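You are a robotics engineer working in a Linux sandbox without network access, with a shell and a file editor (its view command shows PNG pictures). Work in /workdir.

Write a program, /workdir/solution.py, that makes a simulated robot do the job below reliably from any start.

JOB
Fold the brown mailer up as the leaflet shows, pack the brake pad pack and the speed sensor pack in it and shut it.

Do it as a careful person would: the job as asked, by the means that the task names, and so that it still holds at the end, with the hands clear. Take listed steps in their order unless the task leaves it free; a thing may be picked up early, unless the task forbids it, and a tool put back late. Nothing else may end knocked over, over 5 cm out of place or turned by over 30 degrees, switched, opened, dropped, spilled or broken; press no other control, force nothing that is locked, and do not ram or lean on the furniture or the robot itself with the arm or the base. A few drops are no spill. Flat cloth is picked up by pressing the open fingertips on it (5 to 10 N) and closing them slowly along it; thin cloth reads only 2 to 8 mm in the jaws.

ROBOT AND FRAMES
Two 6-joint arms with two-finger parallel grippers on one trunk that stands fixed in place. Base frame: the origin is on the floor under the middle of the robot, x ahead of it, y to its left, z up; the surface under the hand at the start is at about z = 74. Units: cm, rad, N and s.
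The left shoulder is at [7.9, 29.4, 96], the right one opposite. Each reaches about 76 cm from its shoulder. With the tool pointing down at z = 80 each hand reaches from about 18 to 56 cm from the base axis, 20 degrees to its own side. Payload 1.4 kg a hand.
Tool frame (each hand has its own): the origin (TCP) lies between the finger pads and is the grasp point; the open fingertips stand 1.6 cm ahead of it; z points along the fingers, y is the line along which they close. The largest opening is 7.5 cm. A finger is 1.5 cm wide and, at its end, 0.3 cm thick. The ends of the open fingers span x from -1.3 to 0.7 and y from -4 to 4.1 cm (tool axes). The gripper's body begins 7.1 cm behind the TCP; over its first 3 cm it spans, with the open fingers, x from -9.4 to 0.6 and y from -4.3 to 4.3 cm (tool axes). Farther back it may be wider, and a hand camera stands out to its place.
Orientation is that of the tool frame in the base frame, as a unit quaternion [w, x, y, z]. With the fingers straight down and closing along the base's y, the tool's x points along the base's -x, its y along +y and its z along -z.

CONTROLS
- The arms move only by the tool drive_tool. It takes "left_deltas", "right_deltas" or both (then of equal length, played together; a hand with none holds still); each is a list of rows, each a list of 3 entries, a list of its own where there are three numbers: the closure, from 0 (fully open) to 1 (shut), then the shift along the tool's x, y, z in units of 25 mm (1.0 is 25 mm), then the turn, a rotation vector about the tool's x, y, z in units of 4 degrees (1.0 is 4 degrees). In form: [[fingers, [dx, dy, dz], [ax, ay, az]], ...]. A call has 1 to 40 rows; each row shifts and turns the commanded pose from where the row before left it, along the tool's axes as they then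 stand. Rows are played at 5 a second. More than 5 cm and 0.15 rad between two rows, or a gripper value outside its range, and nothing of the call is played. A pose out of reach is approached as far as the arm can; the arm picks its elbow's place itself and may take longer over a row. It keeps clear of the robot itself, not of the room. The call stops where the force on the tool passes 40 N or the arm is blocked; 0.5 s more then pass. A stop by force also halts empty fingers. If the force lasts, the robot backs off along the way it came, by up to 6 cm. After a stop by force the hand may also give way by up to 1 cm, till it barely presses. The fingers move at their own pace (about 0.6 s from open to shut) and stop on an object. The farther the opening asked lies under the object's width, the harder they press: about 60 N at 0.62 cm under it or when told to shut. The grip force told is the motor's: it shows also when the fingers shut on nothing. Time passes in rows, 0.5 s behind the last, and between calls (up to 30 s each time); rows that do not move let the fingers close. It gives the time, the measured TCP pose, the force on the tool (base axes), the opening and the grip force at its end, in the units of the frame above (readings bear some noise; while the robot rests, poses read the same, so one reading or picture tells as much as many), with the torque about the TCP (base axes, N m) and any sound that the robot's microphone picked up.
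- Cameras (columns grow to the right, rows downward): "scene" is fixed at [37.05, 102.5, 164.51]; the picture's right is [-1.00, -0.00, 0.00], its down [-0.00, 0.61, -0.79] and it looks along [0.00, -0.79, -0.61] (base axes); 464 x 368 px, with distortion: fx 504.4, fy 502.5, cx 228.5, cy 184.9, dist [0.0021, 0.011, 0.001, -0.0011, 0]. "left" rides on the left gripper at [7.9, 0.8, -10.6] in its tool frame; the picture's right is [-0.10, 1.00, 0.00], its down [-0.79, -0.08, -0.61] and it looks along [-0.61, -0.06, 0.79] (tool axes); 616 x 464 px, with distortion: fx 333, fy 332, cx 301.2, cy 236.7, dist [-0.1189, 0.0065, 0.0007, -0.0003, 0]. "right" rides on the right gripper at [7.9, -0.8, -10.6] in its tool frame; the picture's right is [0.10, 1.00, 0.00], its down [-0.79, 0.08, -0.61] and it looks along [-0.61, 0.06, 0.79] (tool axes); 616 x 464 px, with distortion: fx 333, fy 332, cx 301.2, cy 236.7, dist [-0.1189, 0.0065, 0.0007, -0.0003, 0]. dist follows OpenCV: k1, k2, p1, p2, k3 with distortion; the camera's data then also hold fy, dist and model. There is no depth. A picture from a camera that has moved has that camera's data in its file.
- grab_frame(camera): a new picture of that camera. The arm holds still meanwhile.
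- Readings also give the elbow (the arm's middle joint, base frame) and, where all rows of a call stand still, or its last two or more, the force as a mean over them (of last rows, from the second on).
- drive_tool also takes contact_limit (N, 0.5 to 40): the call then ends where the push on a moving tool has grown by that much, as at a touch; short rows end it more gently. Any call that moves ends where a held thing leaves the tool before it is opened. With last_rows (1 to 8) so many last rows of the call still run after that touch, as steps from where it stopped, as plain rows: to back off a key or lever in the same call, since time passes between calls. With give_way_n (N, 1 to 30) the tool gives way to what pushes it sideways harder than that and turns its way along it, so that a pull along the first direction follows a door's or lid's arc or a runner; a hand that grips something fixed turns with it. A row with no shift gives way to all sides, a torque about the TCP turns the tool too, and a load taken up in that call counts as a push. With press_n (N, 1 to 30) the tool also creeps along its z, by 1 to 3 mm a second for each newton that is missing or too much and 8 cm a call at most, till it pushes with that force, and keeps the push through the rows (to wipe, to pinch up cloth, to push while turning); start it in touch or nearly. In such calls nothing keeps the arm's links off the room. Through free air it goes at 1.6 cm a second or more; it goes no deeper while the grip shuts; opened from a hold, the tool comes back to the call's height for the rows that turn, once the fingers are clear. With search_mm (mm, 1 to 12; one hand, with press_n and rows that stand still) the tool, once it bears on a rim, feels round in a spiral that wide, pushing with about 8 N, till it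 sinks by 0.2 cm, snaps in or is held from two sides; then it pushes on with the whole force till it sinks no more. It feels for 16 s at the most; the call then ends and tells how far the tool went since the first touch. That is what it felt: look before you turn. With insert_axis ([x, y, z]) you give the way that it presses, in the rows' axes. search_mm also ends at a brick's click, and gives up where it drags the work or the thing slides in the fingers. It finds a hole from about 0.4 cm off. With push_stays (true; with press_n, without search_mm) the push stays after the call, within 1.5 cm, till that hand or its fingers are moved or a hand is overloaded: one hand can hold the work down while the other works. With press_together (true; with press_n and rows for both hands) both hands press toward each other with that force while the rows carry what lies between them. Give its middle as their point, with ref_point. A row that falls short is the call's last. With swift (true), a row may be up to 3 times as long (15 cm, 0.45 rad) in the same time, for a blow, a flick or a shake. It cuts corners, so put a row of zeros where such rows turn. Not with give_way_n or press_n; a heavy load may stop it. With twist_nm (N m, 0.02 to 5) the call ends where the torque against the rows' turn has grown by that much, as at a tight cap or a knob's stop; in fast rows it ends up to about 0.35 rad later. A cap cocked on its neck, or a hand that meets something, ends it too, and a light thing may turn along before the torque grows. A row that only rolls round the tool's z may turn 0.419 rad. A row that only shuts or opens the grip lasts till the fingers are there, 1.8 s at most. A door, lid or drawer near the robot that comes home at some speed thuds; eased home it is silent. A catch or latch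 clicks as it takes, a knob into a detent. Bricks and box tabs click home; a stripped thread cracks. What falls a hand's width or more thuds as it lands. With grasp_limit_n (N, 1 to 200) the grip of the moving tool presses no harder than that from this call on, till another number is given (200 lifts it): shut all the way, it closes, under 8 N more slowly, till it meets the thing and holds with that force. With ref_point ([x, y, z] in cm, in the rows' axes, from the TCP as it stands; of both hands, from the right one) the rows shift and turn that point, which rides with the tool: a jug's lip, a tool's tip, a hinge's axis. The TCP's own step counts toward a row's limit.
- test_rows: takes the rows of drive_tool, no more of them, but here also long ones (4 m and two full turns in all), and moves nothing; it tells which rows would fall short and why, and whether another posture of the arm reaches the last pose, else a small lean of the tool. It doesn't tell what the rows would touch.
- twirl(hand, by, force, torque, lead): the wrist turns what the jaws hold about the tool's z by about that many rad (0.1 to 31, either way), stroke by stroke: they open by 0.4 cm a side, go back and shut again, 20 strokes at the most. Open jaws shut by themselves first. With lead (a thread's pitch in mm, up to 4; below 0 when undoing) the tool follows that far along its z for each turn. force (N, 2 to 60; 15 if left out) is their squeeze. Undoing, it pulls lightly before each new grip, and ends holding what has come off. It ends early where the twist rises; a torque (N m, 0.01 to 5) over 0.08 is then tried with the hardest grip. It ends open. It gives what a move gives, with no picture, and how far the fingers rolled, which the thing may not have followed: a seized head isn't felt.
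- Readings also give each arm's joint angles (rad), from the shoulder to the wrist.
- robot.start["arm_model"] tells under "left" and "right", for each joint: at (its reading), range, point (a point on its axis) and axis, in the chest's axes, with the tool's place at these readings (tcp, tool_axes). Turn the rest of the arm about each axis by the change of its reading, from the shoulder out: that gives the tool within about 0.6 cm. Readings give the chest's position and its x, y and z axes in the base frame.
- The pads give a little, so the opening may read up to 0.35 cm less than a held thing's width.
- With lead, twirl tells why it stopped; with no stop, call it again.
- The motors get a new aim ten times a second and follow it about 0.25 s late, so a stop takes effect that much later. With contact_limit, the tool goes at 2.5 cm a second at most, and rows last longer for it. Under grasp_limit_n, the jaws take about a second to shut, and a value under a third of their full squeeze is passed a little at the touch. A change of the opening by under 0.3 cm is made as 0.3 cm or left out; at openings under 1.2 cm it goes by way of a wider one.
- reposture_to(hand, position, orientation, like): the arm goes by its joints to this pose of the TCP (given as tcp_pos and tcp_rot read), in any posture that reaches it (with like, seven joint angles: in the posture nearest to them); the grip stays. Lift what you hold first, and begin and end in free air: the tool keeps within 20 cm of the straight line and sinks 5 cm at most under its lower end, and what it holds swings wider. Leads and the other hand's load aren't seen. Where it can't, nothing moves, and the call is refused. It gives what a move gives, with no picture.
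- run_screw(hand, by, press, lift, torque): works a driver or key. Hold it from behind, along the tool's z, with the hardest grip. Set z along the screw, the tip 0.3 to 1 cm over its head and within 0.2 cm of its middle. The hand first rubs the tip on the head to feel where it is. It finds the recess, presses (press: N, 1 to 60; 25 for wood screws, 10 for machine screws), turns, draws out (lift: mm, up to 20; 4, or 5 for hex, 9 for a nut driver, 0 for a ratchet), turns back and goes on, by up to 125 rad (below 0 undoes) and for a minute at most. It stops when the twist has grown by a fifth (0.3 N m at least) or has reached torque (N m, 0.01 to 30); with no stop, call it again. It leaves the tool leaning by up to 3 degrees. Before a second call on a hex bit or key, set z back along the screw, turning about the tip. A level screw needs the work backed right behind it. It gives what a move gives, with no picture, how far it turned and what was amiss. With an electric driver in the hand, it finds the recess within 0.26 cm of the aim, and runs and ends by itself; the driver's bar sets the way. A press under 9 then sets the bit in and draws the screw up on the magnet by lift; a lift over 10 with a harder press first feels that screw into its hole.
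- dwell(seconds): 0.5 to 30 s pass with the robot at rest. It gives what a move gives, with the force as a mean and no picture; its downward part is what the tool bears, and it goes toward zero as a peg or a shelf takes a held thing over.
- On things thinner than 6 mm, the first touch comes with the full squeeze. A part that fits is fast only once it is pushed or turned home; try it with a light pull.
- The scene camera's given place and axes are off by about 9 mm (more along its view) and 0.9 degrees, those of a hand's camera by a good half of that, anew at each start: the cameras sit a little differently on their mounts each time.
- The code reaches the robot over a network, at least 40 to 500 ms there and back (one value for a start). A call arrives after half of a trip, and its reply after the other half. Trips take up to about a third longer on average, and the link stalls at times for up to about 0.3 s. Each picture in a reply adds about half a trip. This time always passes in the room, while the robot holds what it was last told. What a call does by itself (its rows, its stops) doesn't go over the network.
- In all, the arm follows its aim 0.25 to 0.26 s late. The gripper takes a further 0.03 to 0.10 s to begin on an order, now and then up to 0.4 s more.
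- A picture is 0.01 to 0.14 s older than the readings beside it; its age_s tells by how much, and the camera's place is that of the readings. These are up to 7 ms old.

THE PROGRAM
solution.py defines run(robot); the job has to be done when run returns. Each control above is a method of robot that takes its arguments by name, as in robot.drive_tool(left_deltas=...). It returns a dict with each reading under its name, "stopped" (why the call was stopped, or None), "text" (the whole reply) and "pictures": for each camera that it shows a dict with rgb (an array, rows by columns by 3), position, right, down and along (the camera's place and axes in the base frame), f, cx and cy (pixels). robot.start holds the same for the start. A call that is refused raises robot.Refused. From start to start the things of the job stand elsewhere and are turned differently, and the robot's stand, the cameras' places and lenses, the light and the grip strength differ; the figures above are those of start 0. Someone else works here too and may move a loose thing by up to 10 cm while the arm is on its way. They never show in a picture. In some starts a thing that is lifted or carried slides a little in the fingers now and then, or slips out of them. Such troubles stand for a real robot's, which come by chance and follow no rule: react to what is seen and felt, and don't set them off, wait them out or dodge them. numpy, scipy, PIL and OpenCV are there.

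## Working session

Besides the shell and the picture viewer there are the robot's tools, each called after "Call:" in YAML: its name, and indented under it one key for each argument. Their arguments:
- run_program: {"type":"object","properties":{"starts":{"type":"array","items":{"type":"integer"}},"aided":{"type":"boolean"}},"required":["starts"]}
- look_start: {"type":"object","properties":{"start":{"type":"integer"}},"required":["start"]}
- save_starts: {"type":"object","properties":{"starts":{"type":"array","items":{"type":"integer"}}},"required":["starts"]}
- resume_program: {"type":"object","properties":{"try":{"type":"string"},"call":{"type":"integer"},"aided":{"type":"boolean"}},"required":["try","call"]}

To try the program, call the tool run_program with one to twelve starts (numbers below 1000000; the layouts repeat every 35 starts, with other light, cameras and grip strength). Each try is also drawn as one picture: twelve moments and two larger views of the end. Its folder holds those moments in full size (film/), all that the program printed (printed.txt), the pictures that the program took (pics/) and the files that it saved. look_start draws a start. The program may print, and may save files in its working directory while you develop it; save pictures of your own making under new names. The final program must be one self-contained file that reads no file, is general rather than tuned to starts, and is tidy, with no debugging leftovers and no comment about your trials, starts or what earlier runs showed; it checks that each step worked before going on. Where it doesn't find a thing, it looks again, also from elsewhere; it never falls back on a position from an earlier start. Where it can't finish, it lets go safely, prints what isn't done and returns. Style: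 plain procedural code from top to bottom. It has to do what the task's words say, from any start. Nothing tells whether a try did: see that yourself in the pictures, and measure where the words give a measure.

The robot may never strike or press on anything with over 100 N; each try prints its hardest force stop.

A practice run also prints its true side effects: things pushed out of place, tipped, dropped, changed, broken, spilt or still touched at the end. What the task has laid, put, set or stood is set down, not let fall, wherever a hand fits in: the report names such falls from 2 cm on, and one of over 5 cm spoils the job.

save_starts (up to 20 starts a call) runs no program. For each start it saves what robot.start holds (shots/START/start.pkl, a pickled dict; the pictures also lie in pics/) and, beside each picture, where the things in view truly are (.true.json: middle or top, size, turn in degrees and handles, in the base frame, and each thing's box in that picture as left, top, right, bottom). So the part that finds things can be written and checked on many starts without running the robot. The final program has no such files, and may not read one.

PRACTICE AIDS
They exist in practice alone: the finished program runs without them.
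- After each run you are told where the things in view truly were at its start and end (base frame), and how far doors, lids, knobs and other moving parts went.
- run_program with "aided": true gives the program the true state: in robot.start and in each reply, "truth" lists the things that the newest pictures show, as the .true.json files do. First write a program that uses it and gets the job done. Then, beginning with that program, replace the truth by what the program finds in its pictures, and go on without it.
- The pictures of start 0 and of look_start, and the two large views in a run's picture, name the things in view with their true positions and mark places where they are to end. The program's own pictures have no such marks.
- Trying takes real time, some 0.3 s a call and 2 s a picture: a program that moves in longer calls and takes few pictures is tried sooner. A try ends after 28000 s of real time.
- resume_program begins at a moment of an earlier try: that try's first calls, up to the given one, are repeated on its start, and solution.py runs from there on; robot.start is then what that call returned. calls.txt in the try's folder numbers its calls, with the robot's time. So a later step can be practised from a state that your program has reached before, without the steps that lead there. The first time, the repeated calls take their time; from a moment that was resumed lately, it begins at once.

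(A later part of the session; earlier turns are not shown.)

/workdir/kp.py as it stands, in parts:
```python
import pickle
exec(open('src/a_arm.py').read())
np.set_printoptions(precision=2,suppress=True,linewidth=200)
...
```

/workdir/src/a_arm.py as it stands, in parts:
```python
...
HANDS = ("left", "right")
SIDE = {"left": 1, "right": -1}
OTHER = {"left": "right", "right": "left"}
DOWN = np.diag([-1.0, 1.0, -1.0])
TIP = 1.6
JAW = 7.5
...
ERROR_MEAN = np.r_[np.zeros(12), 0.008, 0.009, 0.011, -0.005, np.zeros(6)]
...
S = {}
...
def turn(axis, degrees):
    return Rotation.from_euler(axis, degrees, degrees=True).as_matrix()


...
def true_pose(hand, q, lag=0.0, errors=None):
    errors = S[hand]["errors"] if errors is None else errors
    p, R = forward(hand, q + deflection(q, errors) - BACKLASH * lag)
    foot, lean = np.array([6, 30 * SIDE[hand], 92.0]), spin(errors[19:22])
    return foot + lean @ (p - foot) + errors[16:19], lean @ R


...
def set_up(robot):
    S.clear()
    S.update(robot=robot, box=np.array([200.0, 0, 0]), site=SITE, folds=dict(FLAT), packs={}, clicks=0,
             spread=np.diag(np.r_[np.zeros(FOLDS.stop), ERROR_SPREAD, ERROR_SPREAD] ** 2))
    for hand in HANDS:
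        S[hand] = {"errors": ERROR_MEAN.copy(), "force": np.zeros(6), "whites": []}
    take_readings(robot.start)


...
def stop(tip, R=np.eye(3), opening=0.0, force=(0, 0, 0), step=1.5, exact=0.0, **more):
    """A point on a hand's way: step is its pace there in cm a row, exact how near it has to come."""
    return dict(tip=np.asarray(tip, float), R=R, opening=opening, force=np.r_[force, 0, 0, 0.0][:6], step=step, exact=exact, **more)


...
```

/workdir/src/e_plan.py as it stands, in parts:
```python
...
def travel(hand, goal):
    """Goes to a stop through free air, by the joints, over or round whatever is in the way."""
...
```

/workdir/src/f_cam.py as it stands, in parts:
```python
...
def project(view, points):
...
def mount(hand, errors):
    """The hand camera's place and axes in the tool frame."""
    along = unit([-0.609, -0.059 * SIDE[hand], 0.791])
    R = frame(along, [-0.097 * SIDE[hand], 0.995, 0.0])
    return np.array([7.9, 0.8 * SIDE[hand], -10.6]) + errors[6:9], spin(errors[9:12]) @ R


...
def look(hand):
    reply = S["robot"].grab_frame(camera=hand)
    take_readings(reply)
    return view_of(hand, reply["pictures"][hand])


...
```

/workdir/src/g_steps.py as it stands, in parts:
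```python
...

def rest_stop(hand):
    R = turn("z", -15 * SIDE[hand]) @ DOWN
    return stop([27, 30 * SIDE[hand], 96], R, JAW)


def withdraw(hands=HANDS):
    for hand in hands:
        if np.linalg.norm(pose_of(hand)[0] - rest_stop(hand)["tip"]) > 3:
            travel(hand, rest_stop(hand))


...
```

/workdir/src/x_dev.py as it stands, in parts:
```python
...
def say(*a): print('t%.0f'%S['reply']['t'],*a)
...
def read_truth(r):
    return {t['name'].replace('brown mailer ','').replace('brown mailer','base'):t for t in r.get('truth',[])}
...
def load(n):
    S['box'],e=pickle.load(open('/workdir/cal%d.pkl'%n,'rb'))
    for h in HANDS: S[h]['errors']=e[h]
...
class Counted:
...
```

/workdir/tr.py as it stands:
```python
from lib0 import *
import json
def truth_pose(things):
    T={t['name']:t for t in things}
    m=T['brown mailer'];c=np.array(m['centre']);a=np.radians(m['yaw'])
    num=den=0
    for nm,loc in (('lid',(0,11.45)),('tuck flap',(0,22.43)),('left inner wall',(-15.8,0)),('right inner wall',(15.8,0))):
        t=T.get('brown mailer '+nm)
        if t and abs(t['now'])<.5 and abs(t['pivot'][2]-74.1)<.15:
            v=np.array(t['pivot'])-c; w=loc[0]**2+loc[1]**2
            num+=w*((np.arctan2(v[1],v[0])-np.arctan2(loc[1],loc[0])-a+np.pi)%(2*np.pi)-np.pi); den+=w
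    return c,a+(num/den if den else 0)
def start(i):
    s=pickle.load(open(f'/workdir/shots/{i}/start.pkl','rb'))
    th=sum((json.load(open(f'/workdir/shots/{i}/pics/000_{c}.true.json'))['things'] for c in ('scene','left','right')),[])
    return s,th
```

```bash
cd /workdir; cat src/i_lid.py; cat src/x_dev.py; cat off.py; cat exp.py; cat mk.sh pr.sh
```

```text
def at_pack(x, y, yaw, height, **more):
    """The stop of a hand over a pack that lies, in the mailer's frame, with its length along a heading."""
    return stop([x, y, 0.45 + height], turn("z", yaw - 90), **more)


def put_pack(name, place):
    pack = S["packs"][name]
    x, y, _ = to_mailer(np.array([pack["x"], pack["y"], TABLE]))
    width, plans = pack["size"][1], []
    for yaw in pack["yaw"] - S["box"][2] + np.array([0, 180]):
        take = [at_pack(x, y, yaw, 7, opening=JAW), at_pack(x, y, yaw, 1.3, opening=JAW, exact=0.25, grip=("pack",)),
                at_pack(x, y, yaw, 0.1, opening=JAW, step=0.3, grip=("pack",))]
        lift = [at_pack(x, y, yaw, 11, opening=width, grip=("pack",))]
        put = [at_pack(*place, 90, z, opening=width, grip=("pack",), touch=("base",), sway=0.03, exact=0.25) for z in (9, 1.3, 0.3)]
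        leave = [dict(s, opening=width + 0.9) for s in put[::-1]]
        try:
            plans.append((choose(take + lift + put + leave, straddles([1, 0, 0], range(-40, 41, 5))), take, lift, put, leave))
        except Hitch:
            pass
    plan, take, lift, put, leave = max(plans, key=lambda p: p[0]["score"] - p[0]["cost"])
    hand = plan["hand"]
    follow(plan, take)
    jaws(hand, width - 0.5, 4)
    rep(hand, 'gripped')
    del S["packs"][name]
    move(hand, [dict(s, opening=width - 0.5) for s in in_room(plan, lift)])
    rep(hand, 'lifted')
    S[hand]["load"] = 3.0
    put = [dict(s, opening=width - 0.5) for s in in_room(plan, put)]
    travel(hand, put[0])
    move(hand, put[1:])
    S[hand]["load"] = 0.0
    jaws(hand, width + 0.9, 3)
    move(hand, [dict(s, exact=0) for s in in_room(plan, leave[1:])])
    withdraw()


def at_wing(side, angle, opening, lid=0.0, push=0.0, out=0.0, **more):
    """The stop of a hand that has one fingertip on a wing's outer face and the other behind the lid."""
    name = "wing" + ("+" if side > 0 else "-")
    x, _, z = on_panel(name, [11.6 * side, 0, 0], dict(FLAT, **{name: angle}))
    folds = {name: np.clip(angle, S["folds"][name] * (angle < 90), 172), "lid": S["folds"]["lid"] + lid}
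    force = push * np.array([-side * np.sin(np.radians(angle)), -np.cos(np.radians(angle)), 0])
    return riding("lid", [x + side * out, 17.0, z - opening / 2], folds, opening=opening, force=force, grip=(name, "lid"), sway=0.03, **more)


def wing_way(side):
    """A wing is swept round, pinched flat on the lid and let go again."""
    name = "wing" + ("+" if side > 0 else "-")
    now = S["folds"][name]
    behind = [dict(at_wing(side, now - 30, 3.0, out=out, exact=0.3 * (out == 0)), grip=()) for out in (6, 0)]
    sweep = [at_wing(side, *at, step=1) for at in ((20, 3, 9, 1.3), (50, 4, 11, 2.3), (80, 5.2, 5, 3), (105, 5.2, 0, 3), (130, 4.2, 0, 2.5)) if at[0] > now]
    sweep[-1]["exact"] = 0.3
    pinch = [at_wing(side, 148, 2.2, step=0.6), at_wing(side, 172, 0.7, step=0.6), dict(at_wing(side, 172, 0.7), opening=0.0, pause=0.6)]
    leave = [at_wing(side, a, w, step=1) for a, w in ((140, 3.6), (110, 5.2), (85, 5.2))] + [at_wing(side, 85, 5.2, out=5)]
    leave = [dict(s, folds={name: max(s["folds"][name], 96)}) for s in leave]
    return behind + sweep + pinch + leave, shifted(grips([-side, 0], [side * p for p in range(10, 71, 10)], 35 * side), [(0, 0, 0, 0)])


def crease_way():
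    """The tuck is gripped and bent forward as far as the wrist goes."""
    def at(tuck, out=0.0, **more):
        return riding("tuck", [0, 23.9 + out, MID], {"tuck": tuck}, force=[0, (tuck - now) / 50, 0], grip=("tuck", "lid"), sway=0.03, **more)

    now = S["folds"]["tuck"]
    way = [at(now, 6, opening=4), at(now, opening=4, exact=0.2), at(now, rows=4, pause=0.2)] + [at(a) for a in np.linspace(now, 78, 5)[1:]]
    way += [dict(s, force=np.zeros(6)) for s in (at(42), at(42, opening=4, pause=0.2), at(42, 6, opening=4))]
    return way, shifted(grips([0, -1], range(-60, 61, 10)), [(x, 0, 0, abs(x) / 30) for x in (-4, 0, 4)])


def palm_way():
    """The open hand comes down over the lid, and its palm presses the tuck's edge down."""
    def at(tuck, lean, force=0.0, up=0.0, **more):
        folds, R = {"tuck": tuck, "lid": 0.0}, turn("x", lean)
        edge = on_panel("tuck", [0, 27.5, 0], dict(S["folds"], **folds))
        return stop(edge + R @ [0, 1.7, up - PALM], R, JAW, -force * R[:, 2], 0.8, folds=folds, clasp=("tuck", "lid"), sway=0.03, **more)

    now = S["folds"]["tuck"]
    way = [at(now, 32, up=PALM + 1), at(now, 20, up=4.5), at(now, 12, up=1, exact=0.3)] + [at(*a) for a in ((60, 14, 2), (80, 24, 3.8), (100, 29, 4.2)) if a[0] > now]
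    way += [at(119, 29, 8, pause=1), at(95, 27, 2), at(68, 20, up=0.5), at(68, 32, up=PALM + 1)]
    return way, shifted(straddles([0, 1, 0], [0]), [(x, 0, 0, abs(x) / 30) for x in range(-8, 9, 2)])


def over_lid(lid, tuck, a, c, push=(0, 0), lean=0.0, gape=7.0, **more):
    """The stop of an open hand with one fingertip on the lid and one on the tuck, at distances from the crease between them.

    Where one of the distances is None, that finger stands off by the gape, and the hand leans as told.
    """
    folds, apart = dict(S["folds"], lid=lid, tuck=tuck), turn("x", lean) @ [0, gape, 0]
    far = on_panel("lid", [0, 22.43 - a, 0], folds) if a else on_panel("tuck", [0, 22.43 + c, 0], folds) + apart
    near = on_panel("tuck", [0, 22.43 + c, 0], folds) if c else far - apart
    span = far - near
    return stop((far + near) / 2, turn("x", np.degrees(np.arctan2(span[2], span[1]))), np.linalg.norm(span), [0, push[0], -push[1]],
                folds={"lid": lid, "tuck": max(tuck, 0)}, grip=("lid", "tuck"), sway=0.0, **dict(dict(step=0.8), **more))


def shutting_way():
    """The lid and the tuck are pinched to a V, swung down into the box and pressed shut."""
    lid, tuck = S["folds"]["lid"], S["folds"]["tuck"]
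    above = dict(over_lid(lid, tuck - 15, None, 3.6, exact=0.3), folds={})
    pinch = [dict(above, tip=above["tip"] + 3 * UP, exact=0), above]
    pinch += [over_lid(lid + 3, b, None, 3.6, (0, f), gape=w) for b, f, w in ((88, 1.5, 6.5), (110, 4, 5.2))]
    pinch += [over_lid(lid + 3, PINCHED, 2.4, 3.7, (0, 3), exact=0.3)]
    swing = [over_lid(a, PINCHED, 2.7, 3.7, (0, 2.5), exact=0.3) for a in (20, 33, 46, 56, 64, 70) if a > lid + 8]
    swing += [over_lid(74, 105, 2.7, 2.7, (0, 4), step=0.2), over_lid(78, 100, 2.7, None, (0, 5), 24, 5, step=0.25)]
    swing += [over_lid(84, 96, 2.7, None, (0, 6), 15, 5.5), over_lid(91, 88, 2.7, None, (0, 12), 15, 5.5, pause=1), over_lid(88, 90, 2.7, None, lean=15, gape=5.5)]
    swing.append(dict(swing[-1], tip=swing[-1]["tip"] + 8 * UP))
    return pinch + swing, shifted(straddles([0, 1, 0], range(-50, 51, 10)), [(x, 0, 0, abs(x) / 20) for x in (-2, 0, 2)])


PALM = 8.7
PINCHED = 118
HOME = np.array([43.0, 0.0, -90.0])


def hold_wall(side, home, jobs):
    """One hand takes a side wall so that the other has room for some jobs, slides the mailer home and holds it down."""
    front = S["folds"]["front"]
    reach = [over_front(front, 7, opening=4), over_front(front, 1, opening=4, exact=0.15), over_front(front, 1, rows=4, pause=0.2)]
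    holder, held = "right" if side > 0 else "left", over_front(front, 1, force=-12 * UP, box=home)
    holds = rate(holder, [held] + reach, shifted(grips([0, 1], range(-60, 61, 10), 25 * side), [(side * x, 0, 0, 0) for x in (2, 4, 6)]), 50)
    if not holds:
        raise Hitch("no hand can hold the box")
    total = np.array([hold["score"] - hold["cost"] for hold in holds])
    for way, options in jobs:
        ways = rate(OTHER[holder], [dict(s, box=home) for s in way], options, 12)
        fits = [np.minimum(w["score"], (gap_between(w["balls"], w["radii"], np.array([h["balls"][:1] for h in holds]), w["radii"]).min(1) - 2.5) / 3.5) for w in ways]
        total = np.minimum(total, np.max(fits or [[-1.0]], 0))
        say('job', len(ways), '%.2f' % np.max(fits or [[-1.0]]))
    plan = dict(holds[total.argmax()], hand=holder)
    say('hold', '%.2f' % total.max(), plan['shift'], ang(plan['axes']))
    withdraw([OTHER[holder]])
    follow(plan, reach)
    observe("held")
    origin, B = box_frame(S["box"])
    tip, R = pose_of(holder)
    plan.update(axes=(B @ held["R"]).T @ R, shift=held["R"].T @ (B.T @ (tip - origin) - held["tip"]))
    S["box"] = home.copy()
    move(holder, in_room(plan, [dict(held, force=held["force"] / 6, exact=0.3), held]))
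    return holder


def do(hand, job):
    way, options = job
    follow(choose(way, options, hands=[hand]), way)


def shut_lid():
    holder = hold_wall(1, HOME, [wing_way(-1)])
    S['verbose']=3; S['only']=OTHER[holder]; S['cam']=('scene',OTHER[holder])
    do(OTHER[holder], wing_way(-1)); S['folds']['wing-']=96
    observe('wing A')
    S['verbose']=0
    let_go(holder, 7, opening=3.5)
    withdraw()
    S['folds']['wing+']=96; jobs=[crease_way()]; S['folds'].update({'wing+':0,'tuck':0})
    holder = hold_wall(-1, HOME, [wing_way(1)] + jobs)
    hand = OTHER[holder]
    do(hand, wing_way(1)); S['folds']['wing+']=96
    observe('wing B'); mark('wing B')
    S['verbose']=3; S['only']=hand; S['cam']=('scene',hand)
    do(hand, crease_way()); S['folds']['tuck']=42
    S['verbose']=0
    let_go(holder, 7, opening=3.5)
    withdraw([holder])
    observe('creased'); mark('creased')
    S['verbose']=3
    do(hand, palm_way()); S['folds']['tuck']=66
    observe('pressed'); mark('pressed')
    do(hand, shutting_way())
    withdraw()
    observe('shut'); mark('shut')


def pressing_way():
    """A closed hand presses the lid home."""
    def at(lid, force=0.0, up=0.0, **more):
        folds = {"lid": lid, "tuck": 100}
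        return stop(on_panel("lid", [0, 20.6, -0.3], dict(S["folds"], **folds)) + up * UP, force=-force * UP, folds=folds, touch=("lid", "tuck"), sway=0.0, **more)

    now = min(S["folds"]["lid"], 80)
    way = [at(now, up=4), at(now, up=0.7, exact=0.3), at(82, 3, step=0.5), at(89, 6, step=0.3), at(91, 14, pause=1.0), at(88, step=0.3), at(now, up=4, step=0.6)]
    return way, shifted(pokes([0, 1], (-60, -30, 0, 30, 60), (0, 15, 30), 10), [(0, 0, 0, 0)])


import pickle, time
np.set_printoptions(precision=2, suppress=True, linewidth=200)
NAMES={'front wall':'front','back wall':'back','lid':'lid','tuck flap':'tuck'}
for w,m in (('right','+'),('left','-')):
    NAMES.update({w+' front ear':'front ear'+m,w+' back ear':'back ear'+m,w+' lid wing':'wing'+m,w+' outer wall':'outer'+m,w+' wall top':'top'+m,w+' inner wall':'inner'+m})
def say(*a): print('t%.0f'%S['reply']['t'],*a)
def dev_reply(reply):
    if reply['stopped'] or 'out of reach' in reply['text']:
        say('STOP',(reply['stopped'] or '')[:75],[l[-110:] for l in reply['text'].split('\n') if 'reach' in l])
    if reply.get('heard'): say('HEARD',reply['heard'])
def ang(R): return 'tilt%.0f az%.0f x%s'%(np.degrees(np.arccos(np.clip(-R[2,2],-1,1))),np.degrees(np.arctan2(R[1,2],R[0,2])),R[:,0].round(1))
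def dev_plan(p):
    o=p.get('other')
    if 'reply' in S: say('plan',p['hand'],'%.2f'%p['score'],ang(p['axes']),'| other %s %s'%(o['shift'],ang(o['axes'])) if o and 'axes' in o else '')
def dev_travel(hand,n,m):
    if m<0: say('travel',hand,n,'%.2f'%m)
def read_truth(r):
    return {t['name'].replace('brown mailer ','').replace('brown mailer','base'):t for t in r.get('truth',[])}
def truth(tag='', cam='scene', adopt=False):
    T=read_truth(S['robot'].grab_frame(camera=cam))
    f={NAMES[n]:t['now'] for n,t in T.items() if n in NAMES}
    b=T.get('base')
    say('  TRUTH',tag,(b['centre'],b['yaw'],b['tilt']) if b else None,' '.join('%s=%.1f'%(n,a) for n,a in sorted(f.items()) if abs(a)>.6))
    if adopt:
        S['folds'].update(f)
        if b: S['box']=np.r_[b['centre'][:2],b['yaw']]
        for n,t in T.items():
            if n.endswith('pack'): S['packs'][n]=dict(x=t['centre'][0],y=t['centre'][1],yaw=t['yaw'],size=t['size'])
    return T
def rep(h,tag=''):
    o,B=box_frame(S['box']); a=S[h]
    say(tag,h[0],'tip',to_mailer(pose_of(h)[0]),'pull',((a['aim']-a['q'])*1e3).round().astype(int),'F',B.T@S['reply'][h+'_wrist_force'],'op',a['opening'])
def load(n):
    S['box'],e=pickle.load(open('/workdir/cal%d.pkl'%n,'rb'))
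    for h in HANDS: S[h]['errors']=e[h]
def dev_stop(h,goal):
    if S.get('verbose') and S.get('only',h)==h:
        rep(h,'%s'%to_mailer(goal['tip']))
        if S['verbose']>2 and (goal.get('touch') or goal.get('grip')): peek(cams=S.get('cam',(h,)))
class Counted:
    def __init__(s,robot,n=0): s.r=robot; s.n=n; s.start=robot.start; s.Refused=robot.Refused
    def __getattr__(s,name):
        def call(**k):
            s.n+=1
            return getattr(s.r,name)(**k)
        return call
def mark(tag):
    say('MARK',tag,'call',S['robot'].n)
    pickle.dump({k:v for k,v in S.items() if k not in('robot','reply','fit')},open('state_%d.pkl'%S['robot'].n,'wb'))
def resume(robot,run,call):
    import glob
    S.clear(); S.update(pickle.load(open(glob.glob('/workdir/runs/%03d_*/state_%d.pkl'%(run,call))[0],'rb')))
    S['robot']=Counted(robot,call); S['reply']=dict(robot.start); S['verbose']=0; S.pop('only',0); S.pop('cam',0)
    old={h:S[h]['q'].copy() for h in HANDS}; take_readings(robot.start)
    if max(np.abs(old[h]-S[h]['q']).max() for h in HANDS)>.015: say('REPLAY DIFFERS',[S[h]['q']-old[h] for h in HANDS])
def begin(robot):
    n=0 if read_truth(robot.start)['base']['centre'][0]>40 else 10
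    set_up(Counted(robot)); load(n); b=S['box']; truth(adopt=True); S['box']=b
CENTRES={'base':(0,0),'lid':(0,16.94),'tuck':(0,24.97),'back':(0,8.55),'front':(0,-8.5)}
for s_,m in ((1,'+'),(-1,'-')): CENTRES.update({n+m:(s_*x,y) for n,(x,y) in {'wing':(10.31,17.04),'front ear':(11.47,-8.42),'back ear':(11.47,8.45),'outer':(12.22,0),'top':(15.46,0),'inner':(18.57,0)}.items()})
def true_state(T,folds,box):
    folds=dict(folds); known={NAMES[n]:t['now'] for n,t in T.items() if n in NAMES}; folds.update(known)
    pts={NAMES.get(n,n):np.array(t['centre']) for n,t in T.items() if n in NAMES or n=='base'}
    free=[n for n in folds if n not in known]; x0=np.array([folds[n] for n in free])
    def res(x):
        o,B=box_frame(x[:3]); pl=folded(dict(folds,**dict(zip(free,x[3:]))))
        return np.concatenate([o+B@(pl[n][0]@np.r_[CENTRES[n],MID]+pl[n][1])-p for n,p in pts.items()]+[(x[3:]-x0)*.002])
    r=least_squares(res,np.r_[box,x0]); folds.update(zip(free,r.x[3:]))
    if abs(folds['base'])<.8: folds['base']=0.
    return r.x[:3],folds,np.abs(r.fun).max()
def show(folds): return ' '.join('%s=%.0f'%(n.replace('front ear','fe').replace('back ear','be'),a) for n,a in folds.items() if abs(a)>1.5)
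def peek(tag='',cams=('scene',),quiet=False):
    T={}
    for c in cams: T.update(read_truth(S['robot'].grab_frame(camera=c)))
    box,folds,e=true_state(T,S['folds'],S['box'])
    if not quiet: say('  TRUE',tag,box,'e%.2f'%e,show({n+'?'*(n!='base' and n not in [NAMES.get(k) for k in T]):a for n,a in folds.items() if tag or abs(a-S.get('shown',FLAT)[n])>1.5}))
    if not quiet: S['shown']={n:a if tag or abs(a-S.get('shown',FLAT)[n])>1.5 else S.get('shown',FLAT)[n] for n,a in folds.items()}
    return box,folds
def observe(tag='',cams=('scene','left','right'),quiet=False):
    S['box'],S['folds']=peek(tag,cams,quiet)
import glob
exec(compile(''.join(open(f).read() for f in sorted(glob.glob('/workdir/src/[a-w]_*.py'))+['/workdir/src/x_dev.py']),'all','exec'))
def play(aims,**o):
    for h,s in aims.items():
        a=S[h]; a['aim'],a['asked']=s[-1]; a['opening']=a['asked']; a['q']=S[h].get('last',a['aim']); a['lag']=np.zeros(6)
    S['reply']['t']+=.2*max(len(s) for s in aims.values())+.7
    return True
_af=against_friction
def against_friction(hand,route):
    S[hand]['last']=route[-1][0]; return _af(hand,route)
def settle(*a,**k): pass
def wait(s): pass
def peek(*a,**k): pass
def observe(*a,**k): pass
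def mark(*a): pass
def state(run,call):
    S.clear(); S.update(pickle.load(open(glob.glob('/workdir/runs/%03d_*/state_%d.pkl'%(run,call))[0],'rb'))); S['reply']={'t':0}; S['verbose']=0; S.pop('only',0); S.pop('cam',0)
    for h in HANDS: S[h]['force']=np.r_[S[h]['force'],0,0,0][:6]
_choose=choose
def choose(way,options,*a,**k):
    try: return _choose(way,options,*a,**k)
    except Hitch:
        if S.get('why',1):
            for h in HANDS: print(' why',h,'each',[len(rate(h,[s],options,999)) for s in way],'cum',[len(rate(h,way[:i+1],options,999)) for i in range(len(way))],'other',len(rate(OTHER[h],a[0],a[1],999)) if a and a[0] else '')
        raise
class Fake:
    n=0; start={'t':0}
    def grab_frame(s,**k): return {}
def resume(robot,run,call): state(run,call); S['robot']=Fake()
def peek(*a,**k): return S['box'],S['folds']
def rep(*a,**k): pass
class Planned(Exception): pass
def score_of(f,n=1):
    """scores of the first n plans that f makes"""
    global dev_plan
    import copy
    got=[]; old=dev_plan; keep=copy.deepcopy({k:v for k,v in S.items() if k!='robot'}); S['why']=0
    def dev_plan(p):
        got.append(p)
        if len(got)>=n: raise Planned
    try: f()
    except (Planned,Hitch): pass
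    dev_plan=old; S.pop('hold',None); S.update(keep)
    return got
def explain(hand,way,options,top=2):
    """per stop: joint room, body gap, card clearance (and which) for the best options"""
    res=[]
    for o in options:
        row=[]
        for s in in_room(dict(axes=o[0],shift=o[2] if len(o)>2 else np.zeros(3)),way):
            q,room=inverse(hand,s['tip']-TIP*s['R'][:,2],s['R'])
            row.append((q,(room-.03)/.15,(gap_to_body(hand,q)-.8-np.linalg.norm(s['force'])/8)/2.5,s))
        if min(min(r[1],r[2]) for r in row)<-1.5: continue
        cl=[clearance(*arm_balls(hand,r[0],r[3]['opening']),r[3]) for r in row]
        res.append((min(min(r[1],r[2],c) for r,c in zip(row,cl)),o,row,cl))
    for sc,o,row,cl in sorted(res,key=lambda r:-r[0])[:top]:
        out=[]
        for k,(r,c) in enumerate(zip(row,cl)):
            if min(r[1],r[2],c)<max(sc+.3,.5):
                if c<min(r[1],r[2]):
                    C,rad=arm_balls(hand,r[0],r[3]['opening']); at=r[3]; worst=(9,)
                    for n in list(PANELS):
                        if n in at.get('grip',()) or n in at.get('touch',()) or n in at.get('clasp',()): continue
                        g=dict(gaps_to_card(to_mailer(C,at.get('box')),dict(S['folds'],**at.get('folds',{}))))[n]-rad
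                        if n in SWAYING: g=g-at.get('sway',.1)*np.maximum(C[:,2]-77,0)
                        g=g/np.where(np.arange(len(rad))<FINGERS,.5,1.3); i=g.argmin()
                        worst=min(worst,(g[i],n,'fing' if i<FINGERS else 'body' if i<FINGERS+14 else 'cam' if i<FINGERS+17 else 'arm'))
                    out.append('%d:%.1f %s'%(k,c,'/'.join(worst[1:]) if worst[0]<c+.05 else 'touched/table'))
                else: out.append('%d:%s%.1f'%(k,'joint' if r[1]<r[2] else 'chest',min(r[1],r[2]))+(' q%s'%r[0][3:].round(1) if r[1]<r[2] else ''))
        print(' %s %.2f %s |'%(hand,sc,ang(o[0])),'; '.join(out))
def why(f,top=2):
    global choose
    old=choose
    def choose(way,options,ow=None,oo=None,hands=HANDS):
        for h in hands: explain(h,way,options,top)
        if ow:
            print(' other:')
            for h in hands: explain(OTHER[h],ow,oo,1)
        raise Planned
    try: f()
    except Planned: pass
    choose=old
if __name__=='__main__':
    exec(open('exp.py').read()); t0=time.time(); run(Fake()); print('dry ok %.1fs cpu'%(time.time()-t0))
def run(robot):
    resume(robot,66,698)
    S['verbose']=3; S['cam']=('scene','right')
    do('right',pressing_way()); 
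    withdraw(); observe('a'); wait(20); observe('b')
cd /workdir; cat src/[a-w]_*.py src/x_dev.py ${1:-exp.py} > solution.py
# usage: pr.sh RUN FROM TO : compact log
f=$(ls -d runs/$1_*)/printed.txt
sed 's/pull \[[^]]*\] //; s/  */ /g; s/\[ /[/g; s/ e0\.0[0-9]//; s/ \(fe\|be\|outer\|top\|inner\)[+-]?\?=[0-9]*//g' $f | awk -v a=$2 -v b=$3 '{t=substr($1,2)+0} t>=a && t<=b' | awk '/^t[0-9]+ TRUE \[/{sub(/^t[0-9]+ TRUE/,"");printf " =>%s",$0;next}{printf "\n%s",$0}END{print ""}' | cut -c1-${4:-170}
```

```bash
cd /workdir; cat old/src_066/c_calib.py; cat top.py; ls shots/0 shots/0/pics; ls runs/066_start0; head -c 600 runs/066_start0/calls.txt; cat mos.py
```

```text
# ---------------------------------------------------------------- the flat blank as a gauge for the arms

# Half of the blank's outline, in the mailer's frame: x along the front wall, y toward the lid.
OUTLINE = [(1.0, -11.37), (9, -11.37), (9, -11.2), (11.6, -11.05), (14.1, -9.65), (14.1, -6.1), (15.1, -5.8), (15.12, -5.42),
           (21.3, -5.1), (21.3, -4), (21.3, -3), (21.3, -2), (21.3, 2), (21.3, 3), (21.3, 4), (21.3, 5.1), (15.12, 5.42),
           (15.1, 5.8), (14.1, 6.1), (14.1, 9.65), (11.6, 11.05), (9, 11.2), (9.2, 11.9), (10.2, 12.55), (11.3, 13.7),
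           (12.3, 15.05), (13, 16.3), (13, 20.05), (8.2, 21.7), (7.75, 22.43), (7.75, 25.2), (7.4, 26.4), (6.6, 27.25),
           (5.6, 27.5), (0, 27.5)]


def outline_points():
    points, normals = [], []
    for side in (1, -1):
        corners = np.array(OUTLINE) * [side, 1]
        for a, b in zip(corners[:-1], corners[1:]):
            length, along = np.linalg.norm(b - a), unit(b - a)
            if length > 1.4:
                for t in np.linspace(0.4, length - 0.4, int(length / 0.5)):
                    points.append(np.r_[a + along * t, 0.3])
                    normals.append(side * np.array([along[1], -along[0], 0]))
    return np.array(points), np.array(normals)


def box_frame(box):
    """The mailer's origin and axes from its x, y, heading and, where it is lifted, its height."""
    return np.array([box[0], box[1], TABLE + sum(box[3:])]), turn("z", box[2])


def camera_over_blank(view, box, reach):
    """The camera's pose in the flat blank's frame, from the outline in its picture, with its weight; or None."""
    origin, B = box_frame(box)
    p0, R0 = B.T @ (view["p"] - origin), B.T @ view["R"]
    image = np.log(cv2.GaussianBlur(view["rgb"].astype(np.float32), (0, 0), 0.7) + 8)
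    light, warmth = image.mean(2), image[..., 0] - image[..., 2]
    dark = np.percentile(light, 80) - 0.9
    points, normals = outline_points()
    x, prior = np.zeros(6), np.diag(np.r_[[1 / 2.0 ** 2] * 3, [1 / 0.07 ** 2] * 3])

    def seen(x, where):
        return project(dict(view, p=p0 + x[:3], R=spin(x[3:]) @ R0), where)

    for span in [s for s in (40, 25, 14, 8, 5, 4, 4) if s <= reach]:
        uv = seen(x, points)
        along = seen(x, points + 0.05 * np.cross([0, 0, 1], normals)) - uv
        across = np.c_[along[:, 1], -along[:, 0]] / (np.linalg.norm(along, axis=1)[:, None] + 1e-9)
        across *= np.sign(((seen(x, points + 0.05 * normals) - uv) * across).sum(1))[:, None]
        steps = np.arange(-span - 1.5, span + 1.6, 0.5)
        grid = uv[:, None] + steps[None, :, None] * across[:, None]
        warm, bright = sample(warmth, grid), sample(light, grid)
        drop = np.nan_to_num(warm[:, :-6] - warm[:, 6:]) * (bright[:, 6:] > dark)
        good = drop.max(1) > 0.18
        if good.sum() < 25:
            return None
        weight = np.maximum(drop - 0.6 * drop.max(1)[:, None], 0)
        weight *= np.abs(np.arange(drop.shape[1]) - drop.argmax(1)[:, None]) < 6
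        found = (uv + ((weight * steps[3:-3]).sum(1) / (weight.sum(1) + 1e-9))[:, None] * across)[good]
        edge = points.copy()
        edge[((p0 + x[:3] - points) * normals).sum(1) > 0, 2] = 0.1

        def misses(x):
            return ((seen(x, edge[good]) - found) * across[good]).sum(1)

        for _ in range(3):
            miss, scale = misses(x), max(span / 6, 0.6)
            J = np.stack([(misses(x + 1e-4 * e) - miss) / 1e-4 for e in np.eye(6)], 1)
            w = 1 / (scale ** 2 + miss ** 2) / 4
            information = J.T @ (J * w[:, None]) + prior
            x = x - np.linalg.solve(information, J.T @ (w * miss) + prior @ x)
    fitting = (np.abs(misses(x)) < 1.2).sum()
    if fitting < max(45, 0.6 * good.sum()):
        return None
    return {"p": p0 + x[:3], "R": spin(x[3:]) @ R0, "spread": np.linalg.inv(information), "count": fitting}


FINGER_ENDS = np.array([[0.45, -3.9, TIP], [0.45, 3.9, TIP]])


def finger_ends(hand, views):
    """Where the open fingers end in the hand's pictures, in which only they stay dark throughout."""
    gray = np.percentile([v["rgb"].mean(2) for v in views], 70, axis=0).astype(np.float32)
    at, axes = mount(hand, ERROR_MEAN)
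    ends = []
    for u, v in project(dict(views[0], p=at, R=axes), FINGER_ENDS).astype(int):
        patch = cv2.resize(gray[v - 55:v + 75, u - 55:u + 55], None, fx=4, fy=4)
        ground, finger = np.percentile(patch, [70, 4])
        mask = cv2.morphologyEx((patch < finger + 0.45 * (ground - finger)).astype(np.uint8), cv2.MORPH_OPEN, np.ones((9, 9)))
        _, labels, stats, _ = cv2.connectedComponentsWithStats(mask)
        rows, columns = np.nonzero(labels == 1 + stats[1:, 4].argmax())
        ends.append([u - 55.5 + (columns[rows < rows.min() + 10].mean() + 0.5) / 4, v - 55.5 + rows.min() / 4])
    return np.array(ends)


def calibrate(sights, ends, box):
    """Fits both arms' errors and the blank's pose to the camera poses seen; gives the pose."""
    size = len(ERROR_MEAN)
    for view, seen in sights:
        hand = view["camera"]
        p, R = forward(hand, view["q"])
        J = jacobian(hand, view["q"])
        J[:3] += np.cross(J[3:].T, R @ mount(hand, ERROR_MEAN)[0]).T
        J = np.kron(np.eye(2), turn("z", -box[2])) @ J
        noise = J @ np.diag((0.0008 + 0.6 * BACKLASH) ** 2) @ J.T + np.diag([0.03 ** 2] * 3 + [0.001 ** 2] * 3)
        seen["weight"] = np.linalg.inv(np.linalg.cholesky(seen["spread"] + noise))

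    def misses(x):
        origin, B = box_frame(x[:3])
        errors = dict(zip(HANDS, x[3:].reshape(2, size)))
        out = [(errors[hand] - ERROR_MEAN) / ERROR_SPREAD for hand in HANDS]
        for view, seen in sights:
            p, R = camera_pose(view, errors[view["camera"]])
            out.append(seen["weight"] @ np.r_[B.T @ (p - origin) - seen["p"], cv2.Rodrigues(B.T @ R @ seen["R"].T)[0].ravel()])
        for hand, (view, uv) in ends.items():
            at, axes = mount(hand, errors[hand])
            out.append((project(dict(view, p=at, R=axes), FINGER_ENDS) - uv).ravel() / 0.5)
        return np.concatenate(out)

    start = np.r_[box, S["left"]["errors"], S["right"]["errors"]]
    fit = least_squares(misses, start, x_scale=np.r_[1, 1, 1, ERROR_SPREAD, ERROR_SPREAD], loss="soft_l1", f_scale=2.5, max_nfev=12)
    for hand, errors in zip(HANDS, fit.x[3:].reshape(2, size)):
        S[hand]["errors"] = errors
    S["fit"] = fit
    return fit.x[:3]
from tr import *
from PIL import Image
ims=[]
for i in range(20):
    s,th=start(i); pic=s['pictures']['scene']
    s_=2.2
    im=rectify(pic,np.array([95.,70,74]),np.array([0,-1.,0]),np.array([-1.,0,0]),(0,140),(0,95),s_).copy()
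    px=lambda p:(int((70-p[1])*s_),int((95-p[0])*s_))
    for x in (20,40,60,80): cv2.line(im,px((x,70)),px((x,-70)),(0,255,0),1) if x in(20,60) else None
    for y in (30,-30): cv2.circle(im,px((6,y)),3,(255,255,0),-1)
    cv2.line(im,px((0,0)),px((95,0)),(0,255,0),1)
    c,a=truth_pose(th)
    O=np.array([(9,-11.4),(14.1,-10),(14.1,-6),(21.3,-5),(21.3,5),(14.1,6),(14.1,10),(9,11.4),(13,16),(13,20),(8,22),(7,27.5)])
    O=np.r_[O,O[::-1]*[-1,1]]; Rm=np.array([[np.cos(a),-np.sin(a)],[np.sin(a),np.cos(a)]])
    cv2.polylines(im,[np.array([px(p) for p in O@Rm.T+c[:2]])],True,(255,0,255),1)
    for t in th:
        if t['name'].endswith('pack'): cv2.circle(im,px(t['centre']),6,(255,0,0) if 'brake' in t['name'] else (0,0,255),1)
    cv2.putText(im,str(i),(3,14),0,.55,(255,255,0),2)
    ims.append(im)
M=np.vstack([np.hstack(ims[r*4:r*4+4]) for r in range(5)])
Image.fromarray(M).save('v/a.png'); print(M.shape)
shots/0:
pics
start.pkl

shots/0/pics:
000_left.json
000_left.png
000_left.true.json
000_right.json
000_right.png
000_right.true.json
000_scene.json
000_scene.png
000_scene.true.json
calls.txt
film
film.png
pics
printed.txt
solution.py
state_581.pkl
state_618.pkl
state_634.pkl
state_698.pkl
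1 0.1 s grab_frame
2 1.8 s drive_tool
3 4.3 s drive_tool
4 8.4 s drive_tool
5 9.4 s drive_tool
6 12.1 s drive_tool
7 15.0 s drive_tool
8 16.0 s drive_tool
9 17.8 s drive_tool
10 19.7 s drive_tool
11 21.3 s drive_tool
12 23.0 s drive_tool
13 24.6 s drive_tool
14 26.2 s drive_tool
15 27.9 s drive_tool
16 29.5 s drive_tool
17 31.2 s drive_tool
18 32.6 s drive_tool
19 36.2 s drive_tool
20 36.3 s grab_frame
21 36.5 s grab_frame
22 36.7 s grab_frame
23 39.8 s drive_tool
24 41.2 s drive_tool
25 42.2 s drive_tool
26 43.0 s drive_tool
27 44.0 s drive_tool
28 45.8 s drive_tool
29 49.2 s drive_tool
30 49import sys,glob
from PIL import Image,ImageDraw
# usage: mos.py cols width files...
cols=int(sys.argv[1]); w=int(sys.argv[2]); fs=sys.argv[3:]
h=int(w*464/616)
M=Image.new('RGB',(cols*w,h*((len(fs)+cols-1)//cols)))
for i,f in enumerate(fs):
    im=Image.open(f).convert('RGB')
    if 'left.png' in f or 'right.png' in f: im=im.rotate(180)
    im=im.resize((w,h),Image.LANCZOS); ImageDraw.Draw(im).text((3,3),f.split('/')[-1],fill=(255,255,0))
    M.paste(im,((i%cols)*w,(i//cols)*h))
M.save('/workdir/v/a.png')
```

View /workdir/start0/pics/000_scene.png

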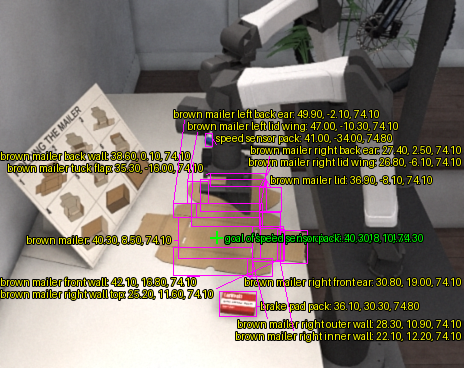

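```bash
cd /workdir; python3 top.py; cat tr.py; python3 - <<'E'
import pickle,json
for i in range(20):
    s=pickle.load(open('shots/%d/start.pkl'%i,'rb'))
    th=json.load(open('shots/%d/pics/000_scene.true.json'%i))
    if i==0: print(type(th), th[0] if isinstance(th,list) else list(th))
    L=th if isinstance(th,list) else th['things']
    print(i,[round(x) for x in s['left_tcp_pos']],[round(x) for x in s['right_tcp_pos']],[(t['name'][:12],[round(x) for x in t['centre'][:2]],round(t.get('yaw',0))) for t in L if not t['name'].startswith('brown mailer ')])
E
```

```text
(1045, 1232, 3)
from lib0 import *
import json
def truth_pose(things):
    T={t['name']:t for t in things}
    m=T['brown mailer'];c=np.array(m['centre']);a=np.radians(m['yaw'])
    num=den=0
    for nm,loc in (('lid',(0,11.45)),('tuck flap',(0,22.43)),('left inner wall',(-15.8,0)),('right inner wall',(15.8,0))):
        t=T.get('brown mailer '+nm)
        if t and abs(t['now'])<.5 and abs(t['pivot'][2]-74.1)<.15:
            v=np.array(t['pivot'])-c; w=loc[0]**2+loc[1]**2
            num+=w*((np.arctan2(v[1],v[0])-np.arctan2(loc[1],loc[0])-a+np.pi)%(2*np.pi)-np.pi); den+=w
    return c,a+(num/den if den else 0)
def start(i):
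    s=pickle.load(open(f'/workdir/shots/{i}/start.pkl','rb'))
    th=sum((json.load(open(f'/workdir/shots/{i}/pics/000_{c}.true.json'))['things'] for c in ('scene','left','right')),[])
    return s,th
<class 'dict'> ['time_s', 'things']
0 [34, 21, 97] [32, -8, 95] [('brown mailer', [40, 8], 168), ('brake pad pa', [36, 30], 172), ('speed sensor', [41, -34], -33)]
1 [27, 5, 100] [33, -23, 99] [('brown mailer', [50, -10], -114), ('brake pad pa', [41, 19], -9), ('speed sensor', [54, -38], 180)]
2 [32, 10, 95] [36, -17, 95] [('brown mailer', [52, -7], 73), ('brake pad pa', [43, 28], -77), ('speed sensor', [32, -29], -44)]
3 [27, 45, 99] [31, -13, 95] [('brown mailer', [46, -7], 99), ('brake pad pa', [38, 42], -130), ('speed sensor', [33, -33], -109)]
4 [31, 34, 95] [29, -39, 98] [('brown mailer', [45, -20], 153), ('brake pad pa', [62, -5], -6), ('speed sensor', [32, -59], -96)]
5 [32, 8, 95] [35, -17, 95] [('brown mailer', [49, -6], -7), ('brake pad pa', [34, 19], -171), ('speed sensor', [42, -25], 113)]
6 [29, 41, 95] [27, -58, 95] [('brown mailer', [44, -11], -117), ('brake pad pa', [55, 14], -55), ('speed sensor', [53, -39], 157), ('folded ridin', [49, 69], -89), ('folded ridin', [48, 69], -91)]
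7 [28, -1, 95] [26, -34, 95] [('brown mailer', [31, -22], -129), ('brake pad pa', [58, -18], -28), ('speed sensor', [25, -50], -131)]
8 [27, 46, 99] [35, -17, 95] [('brown mailer', [49, 2], -58), ('brake pad pa', [49, 26], 90), ('speed sensor', [53, -37], -38)]
9 [30, 15, 100] [32, -8, 95] [('brown mailer', [40, 10], 155), ('brake pad pa', [37, 33], 123), ('speed sensor', [53, -29], 92)]
10 [26, 9, 100] [29, -56, 95] [('brown mailer', [36, -4], -82), ('brake pad pa', [31, 25], 37), ('speed sensor', [54, -40], -1)]
11 [29, 42, 100] [38, -32, 95] [('brown mailer', [42, -10], -89), ('brake pad pa', [58, 17], 6), ('speed sensor', [53, -36], 84)]
12 [35, 49, 95] [30, -55, 95] [('brown mailer', [45, -10], 6), ('brake pad pa', [41, 39], -28), ('speed sensor', [44, -32], -56), ('folded ridin', [39, 79], -89), ('folded ridin', [38, 79], -91)]
13 [32, 37, 98] [27, 4, 95] [('brown mailer', [27, 40], -170), ('brake pad pa', [1, 56], -91), ('speed sensor', [40, 10], -143)]
14 [35, 19, 95] [27, -5, 98] [('brown mailer', [49, 8], -155), ('brake pad pa', [40, 27], 148), ('speed sensor', [44, -22], -3)]
15 [31, 35, 95] [33, -34, 102] [('brown mailer', [37, -20], -140), ('brake pad pa', [57, 3], 11), ('speed sensor', [24, -46], -55)]
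16 [35, 50, 95] [34, -20, 95] [('brown mailer', [40, -3], -119), ('brake pad pa', [46, 26], 48), ('speed sensor', [29, -32], -78)]
17 [26, 47, 99] [36, -16, 95] [('brown mailer', [36, 3], -81), ('brake pad pa', [49, 31], -123), ('speed sensor', [46, -37], -73), ('leaflet', [72, -18], -98)]
18 [31, 24, 101] [32, -8, 95] [('brown mailer', [40, 7], 1), ('brake pad pa', [30, 43], -112), ('speed sensor', [40, -24], -63)]
19 [35, 19, 95] [31, -11, 95] [('brown mailer', [37, 1], -64), ('brake pad pa', [37, 26], 124), ('speed sensor', [43, -28], 129)]
```

View /workdir/v/a.png

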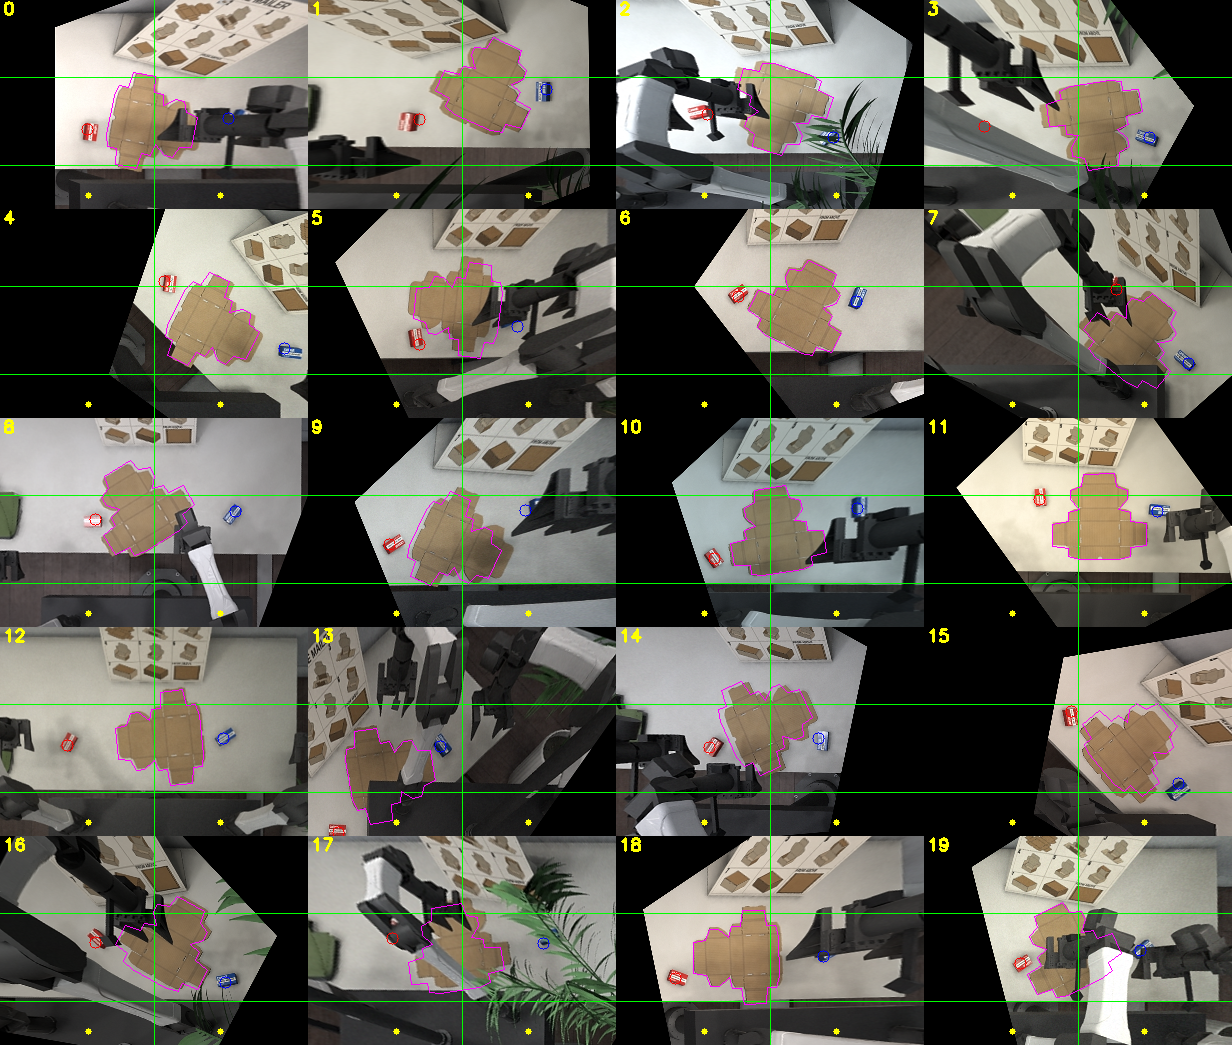

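```bash
cd /workdir; python3 - <<'E'
import re
s=open('src/a_arm.py').read()
s=s.replace('site=SITE,','site=np.array([43.0, 0.0]),')
open('src/a_arm.py','w').write(s)
s=open('src/g_steps.py').read()
s=s.replace('''def rest_stop(hand):
    R = turn("z", -15 * SIDE[hand]) @ DOWN
    return stop([27, 30 * SIDE[hand], 96], R, JAW)
''','''def posture_stop(hand, q):
    """The stop of an open hand at a posture that is given for the left arm, and mirrored for the right."""
    p, R = true_pose(hand, np.array(q) * [SIDE[hand], 1, 1, 1, SIDE[hand], SIDE[hand]])
    return stop(p + TIP * R[:, 2], R, JAW)


def rest_stop(hand):
    """Where a hand is out of the way and its camera sees the mailer."""
    return posture_stop(hand, [0.45 + SIDE[hand] * S["site"][1] / 45, 0.36, 1.85, 1.29, -1.03, 1.1])
''')
open('src/g_steps.py','w').write(s)
E
cat > src/j_find.py <<'E'


# ---------------------------------------------------------------- finding things

def look_round(yaws):
    """Pictures of the table from high up, with each arm turned to some headings."""
    views = []
    for hand in HANDS:
        withdraw([OTHER[hand]])
        for k, yaw in enumerate(yaws):
            for pitch in (0, 0.36) if k % 2 else (0.36, 0):
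                travel(hand, posture_stop(hand, [yaw, -0.2 * pitch, 1.68 - 0.6 * pitch, 1.46 - 0.2 * pitch, 0, 0]))
                views.append(look(hand))
    withdraw()
    return views
E
cat >> src/x_dev.py <<'E'
RAW=[]
_view_of=view_of
def view_of(hand,picture):
    raw=dict(hand=hand,picture=dict(picture,rgb=cv2.imencode('.png',np.asarray(picture['rgb']))[1]),arms={h:{k:S[h][k] for k in('q','lag','opening')} for h in HANDS},truth=S['reply'].get('truth'),t=S['reply']['t'])
    v=_view_of(hand,picture); v['raw']=raw; return v
def cook(raw):
    for h in HANDS: S[h].update(raw['arms'][h])
    v=_view_of(raw['hand'],dict(raw['picture'],rgb=cv2.imdecode(raw['picture']['rgb'],1))); v['raw']=raw; return v
E
cat > exp.py <<'E'
def run(robot):
    set_up(Counted(robot))
    views=look_round((0.7,-0.1,-0.9))+[look(h) for h in HANDS]
    T={}
    for v in views: T.update(read_truth({'truth':v['raw']['truth']}))
    T.update(read_truth(robot.start))
    for n,t in T.items():
        if n.endswith('pack'):
            c=np.array(t['centre']); h='left' if c[1]>0 else 'right'
            d=c[:2]-[6,30*SIDE[h]]; R=turn('z',np.degrees(np.arctan2(d[1],d[0])))@DOWN
            try: travel(h,stop(c+[0,0,12],R,JAW)); views.append(look(h)); withdraw()
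            except Hitch as e: say(e)
    pickle.dump((T,[v['raw'] for v in views]),open('survey.pkl','wb'))
E
python3 - <<'E'
exec(open('/workdir/off.py').read().split("if __name__")[0])
S.update(left={'errors':ERROR_MEAN},right={'errors':ERROR_MEAN},site=np.array([43.,0]))
for sy in (0,-15,20):
  S['site'][1]=sy
  for h in HANDS:
    s=rest_stop(h); at,ax=mount(h,ERROR_MEAN); p=s['tip']-TIP*s['R'][:,2]+s['R']@at
    v=dict(p=p,R=s['R']@ax,f=333,fy=333,cx=301,cy=237,dist=np.array([-.12,0,0,0]))
    print(sy,h,s['tip'],p,project(v,[[43,sy,77],[55,sy,85],[33,sy,74]]).round().tolist())
for pitch in (0,.36):
    s=posture_stop('left',[0,-0.2*pitch,1.68-0.6*pitch,1.46-0.2*pitch,0,0]); print(s['tip'],s['R'][:,2])
E
```

```text
0 left [38.73 26.24 98.66] [ 35.98  32.66 111.44] [[321.0, 111.0], [221.0, 63.0], [393.0, 130.0]]
0 right [ 38.73 -26.24  98.66] [ 35.98 -32.66 111.44] [[281.0, 111.0], [381.0, 63.0], [209.0, 130.0]]
-15 left [35.69 15.74 98.66] [ 35.2   22.7  111.44] [[235.0, 107.0], [129.0, 86.0], [305.0, 106.0]]
-15 right [ 38.16 -37.15  98.66] [ 33.46 -42.32 111.44] [[231.0, 135.0], [322.0, 61.0], [161.0, 176.0]]
20 left [37.17 40.67 98.66] [ 31.93  45.29 111.44] [[378.0, 144.0], [292.0, 62.0], [445.0, 192.0]]
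20 right [ 33.93 -12.53  98.66] [ 34.21 -19.51 111.44] [[402.0, 113.0], [509.0, 101.0], [333.0, 106.0]]
[28.46 30.   99.79] [-0.01  0.   -1.  ]
[ 33.86  30.   106.69] [ 0.34  0.   -0.94]
```

```bash
cd /workdir; sh mk.sh; python3 -c "import solution"
```

```text
(no output)
```

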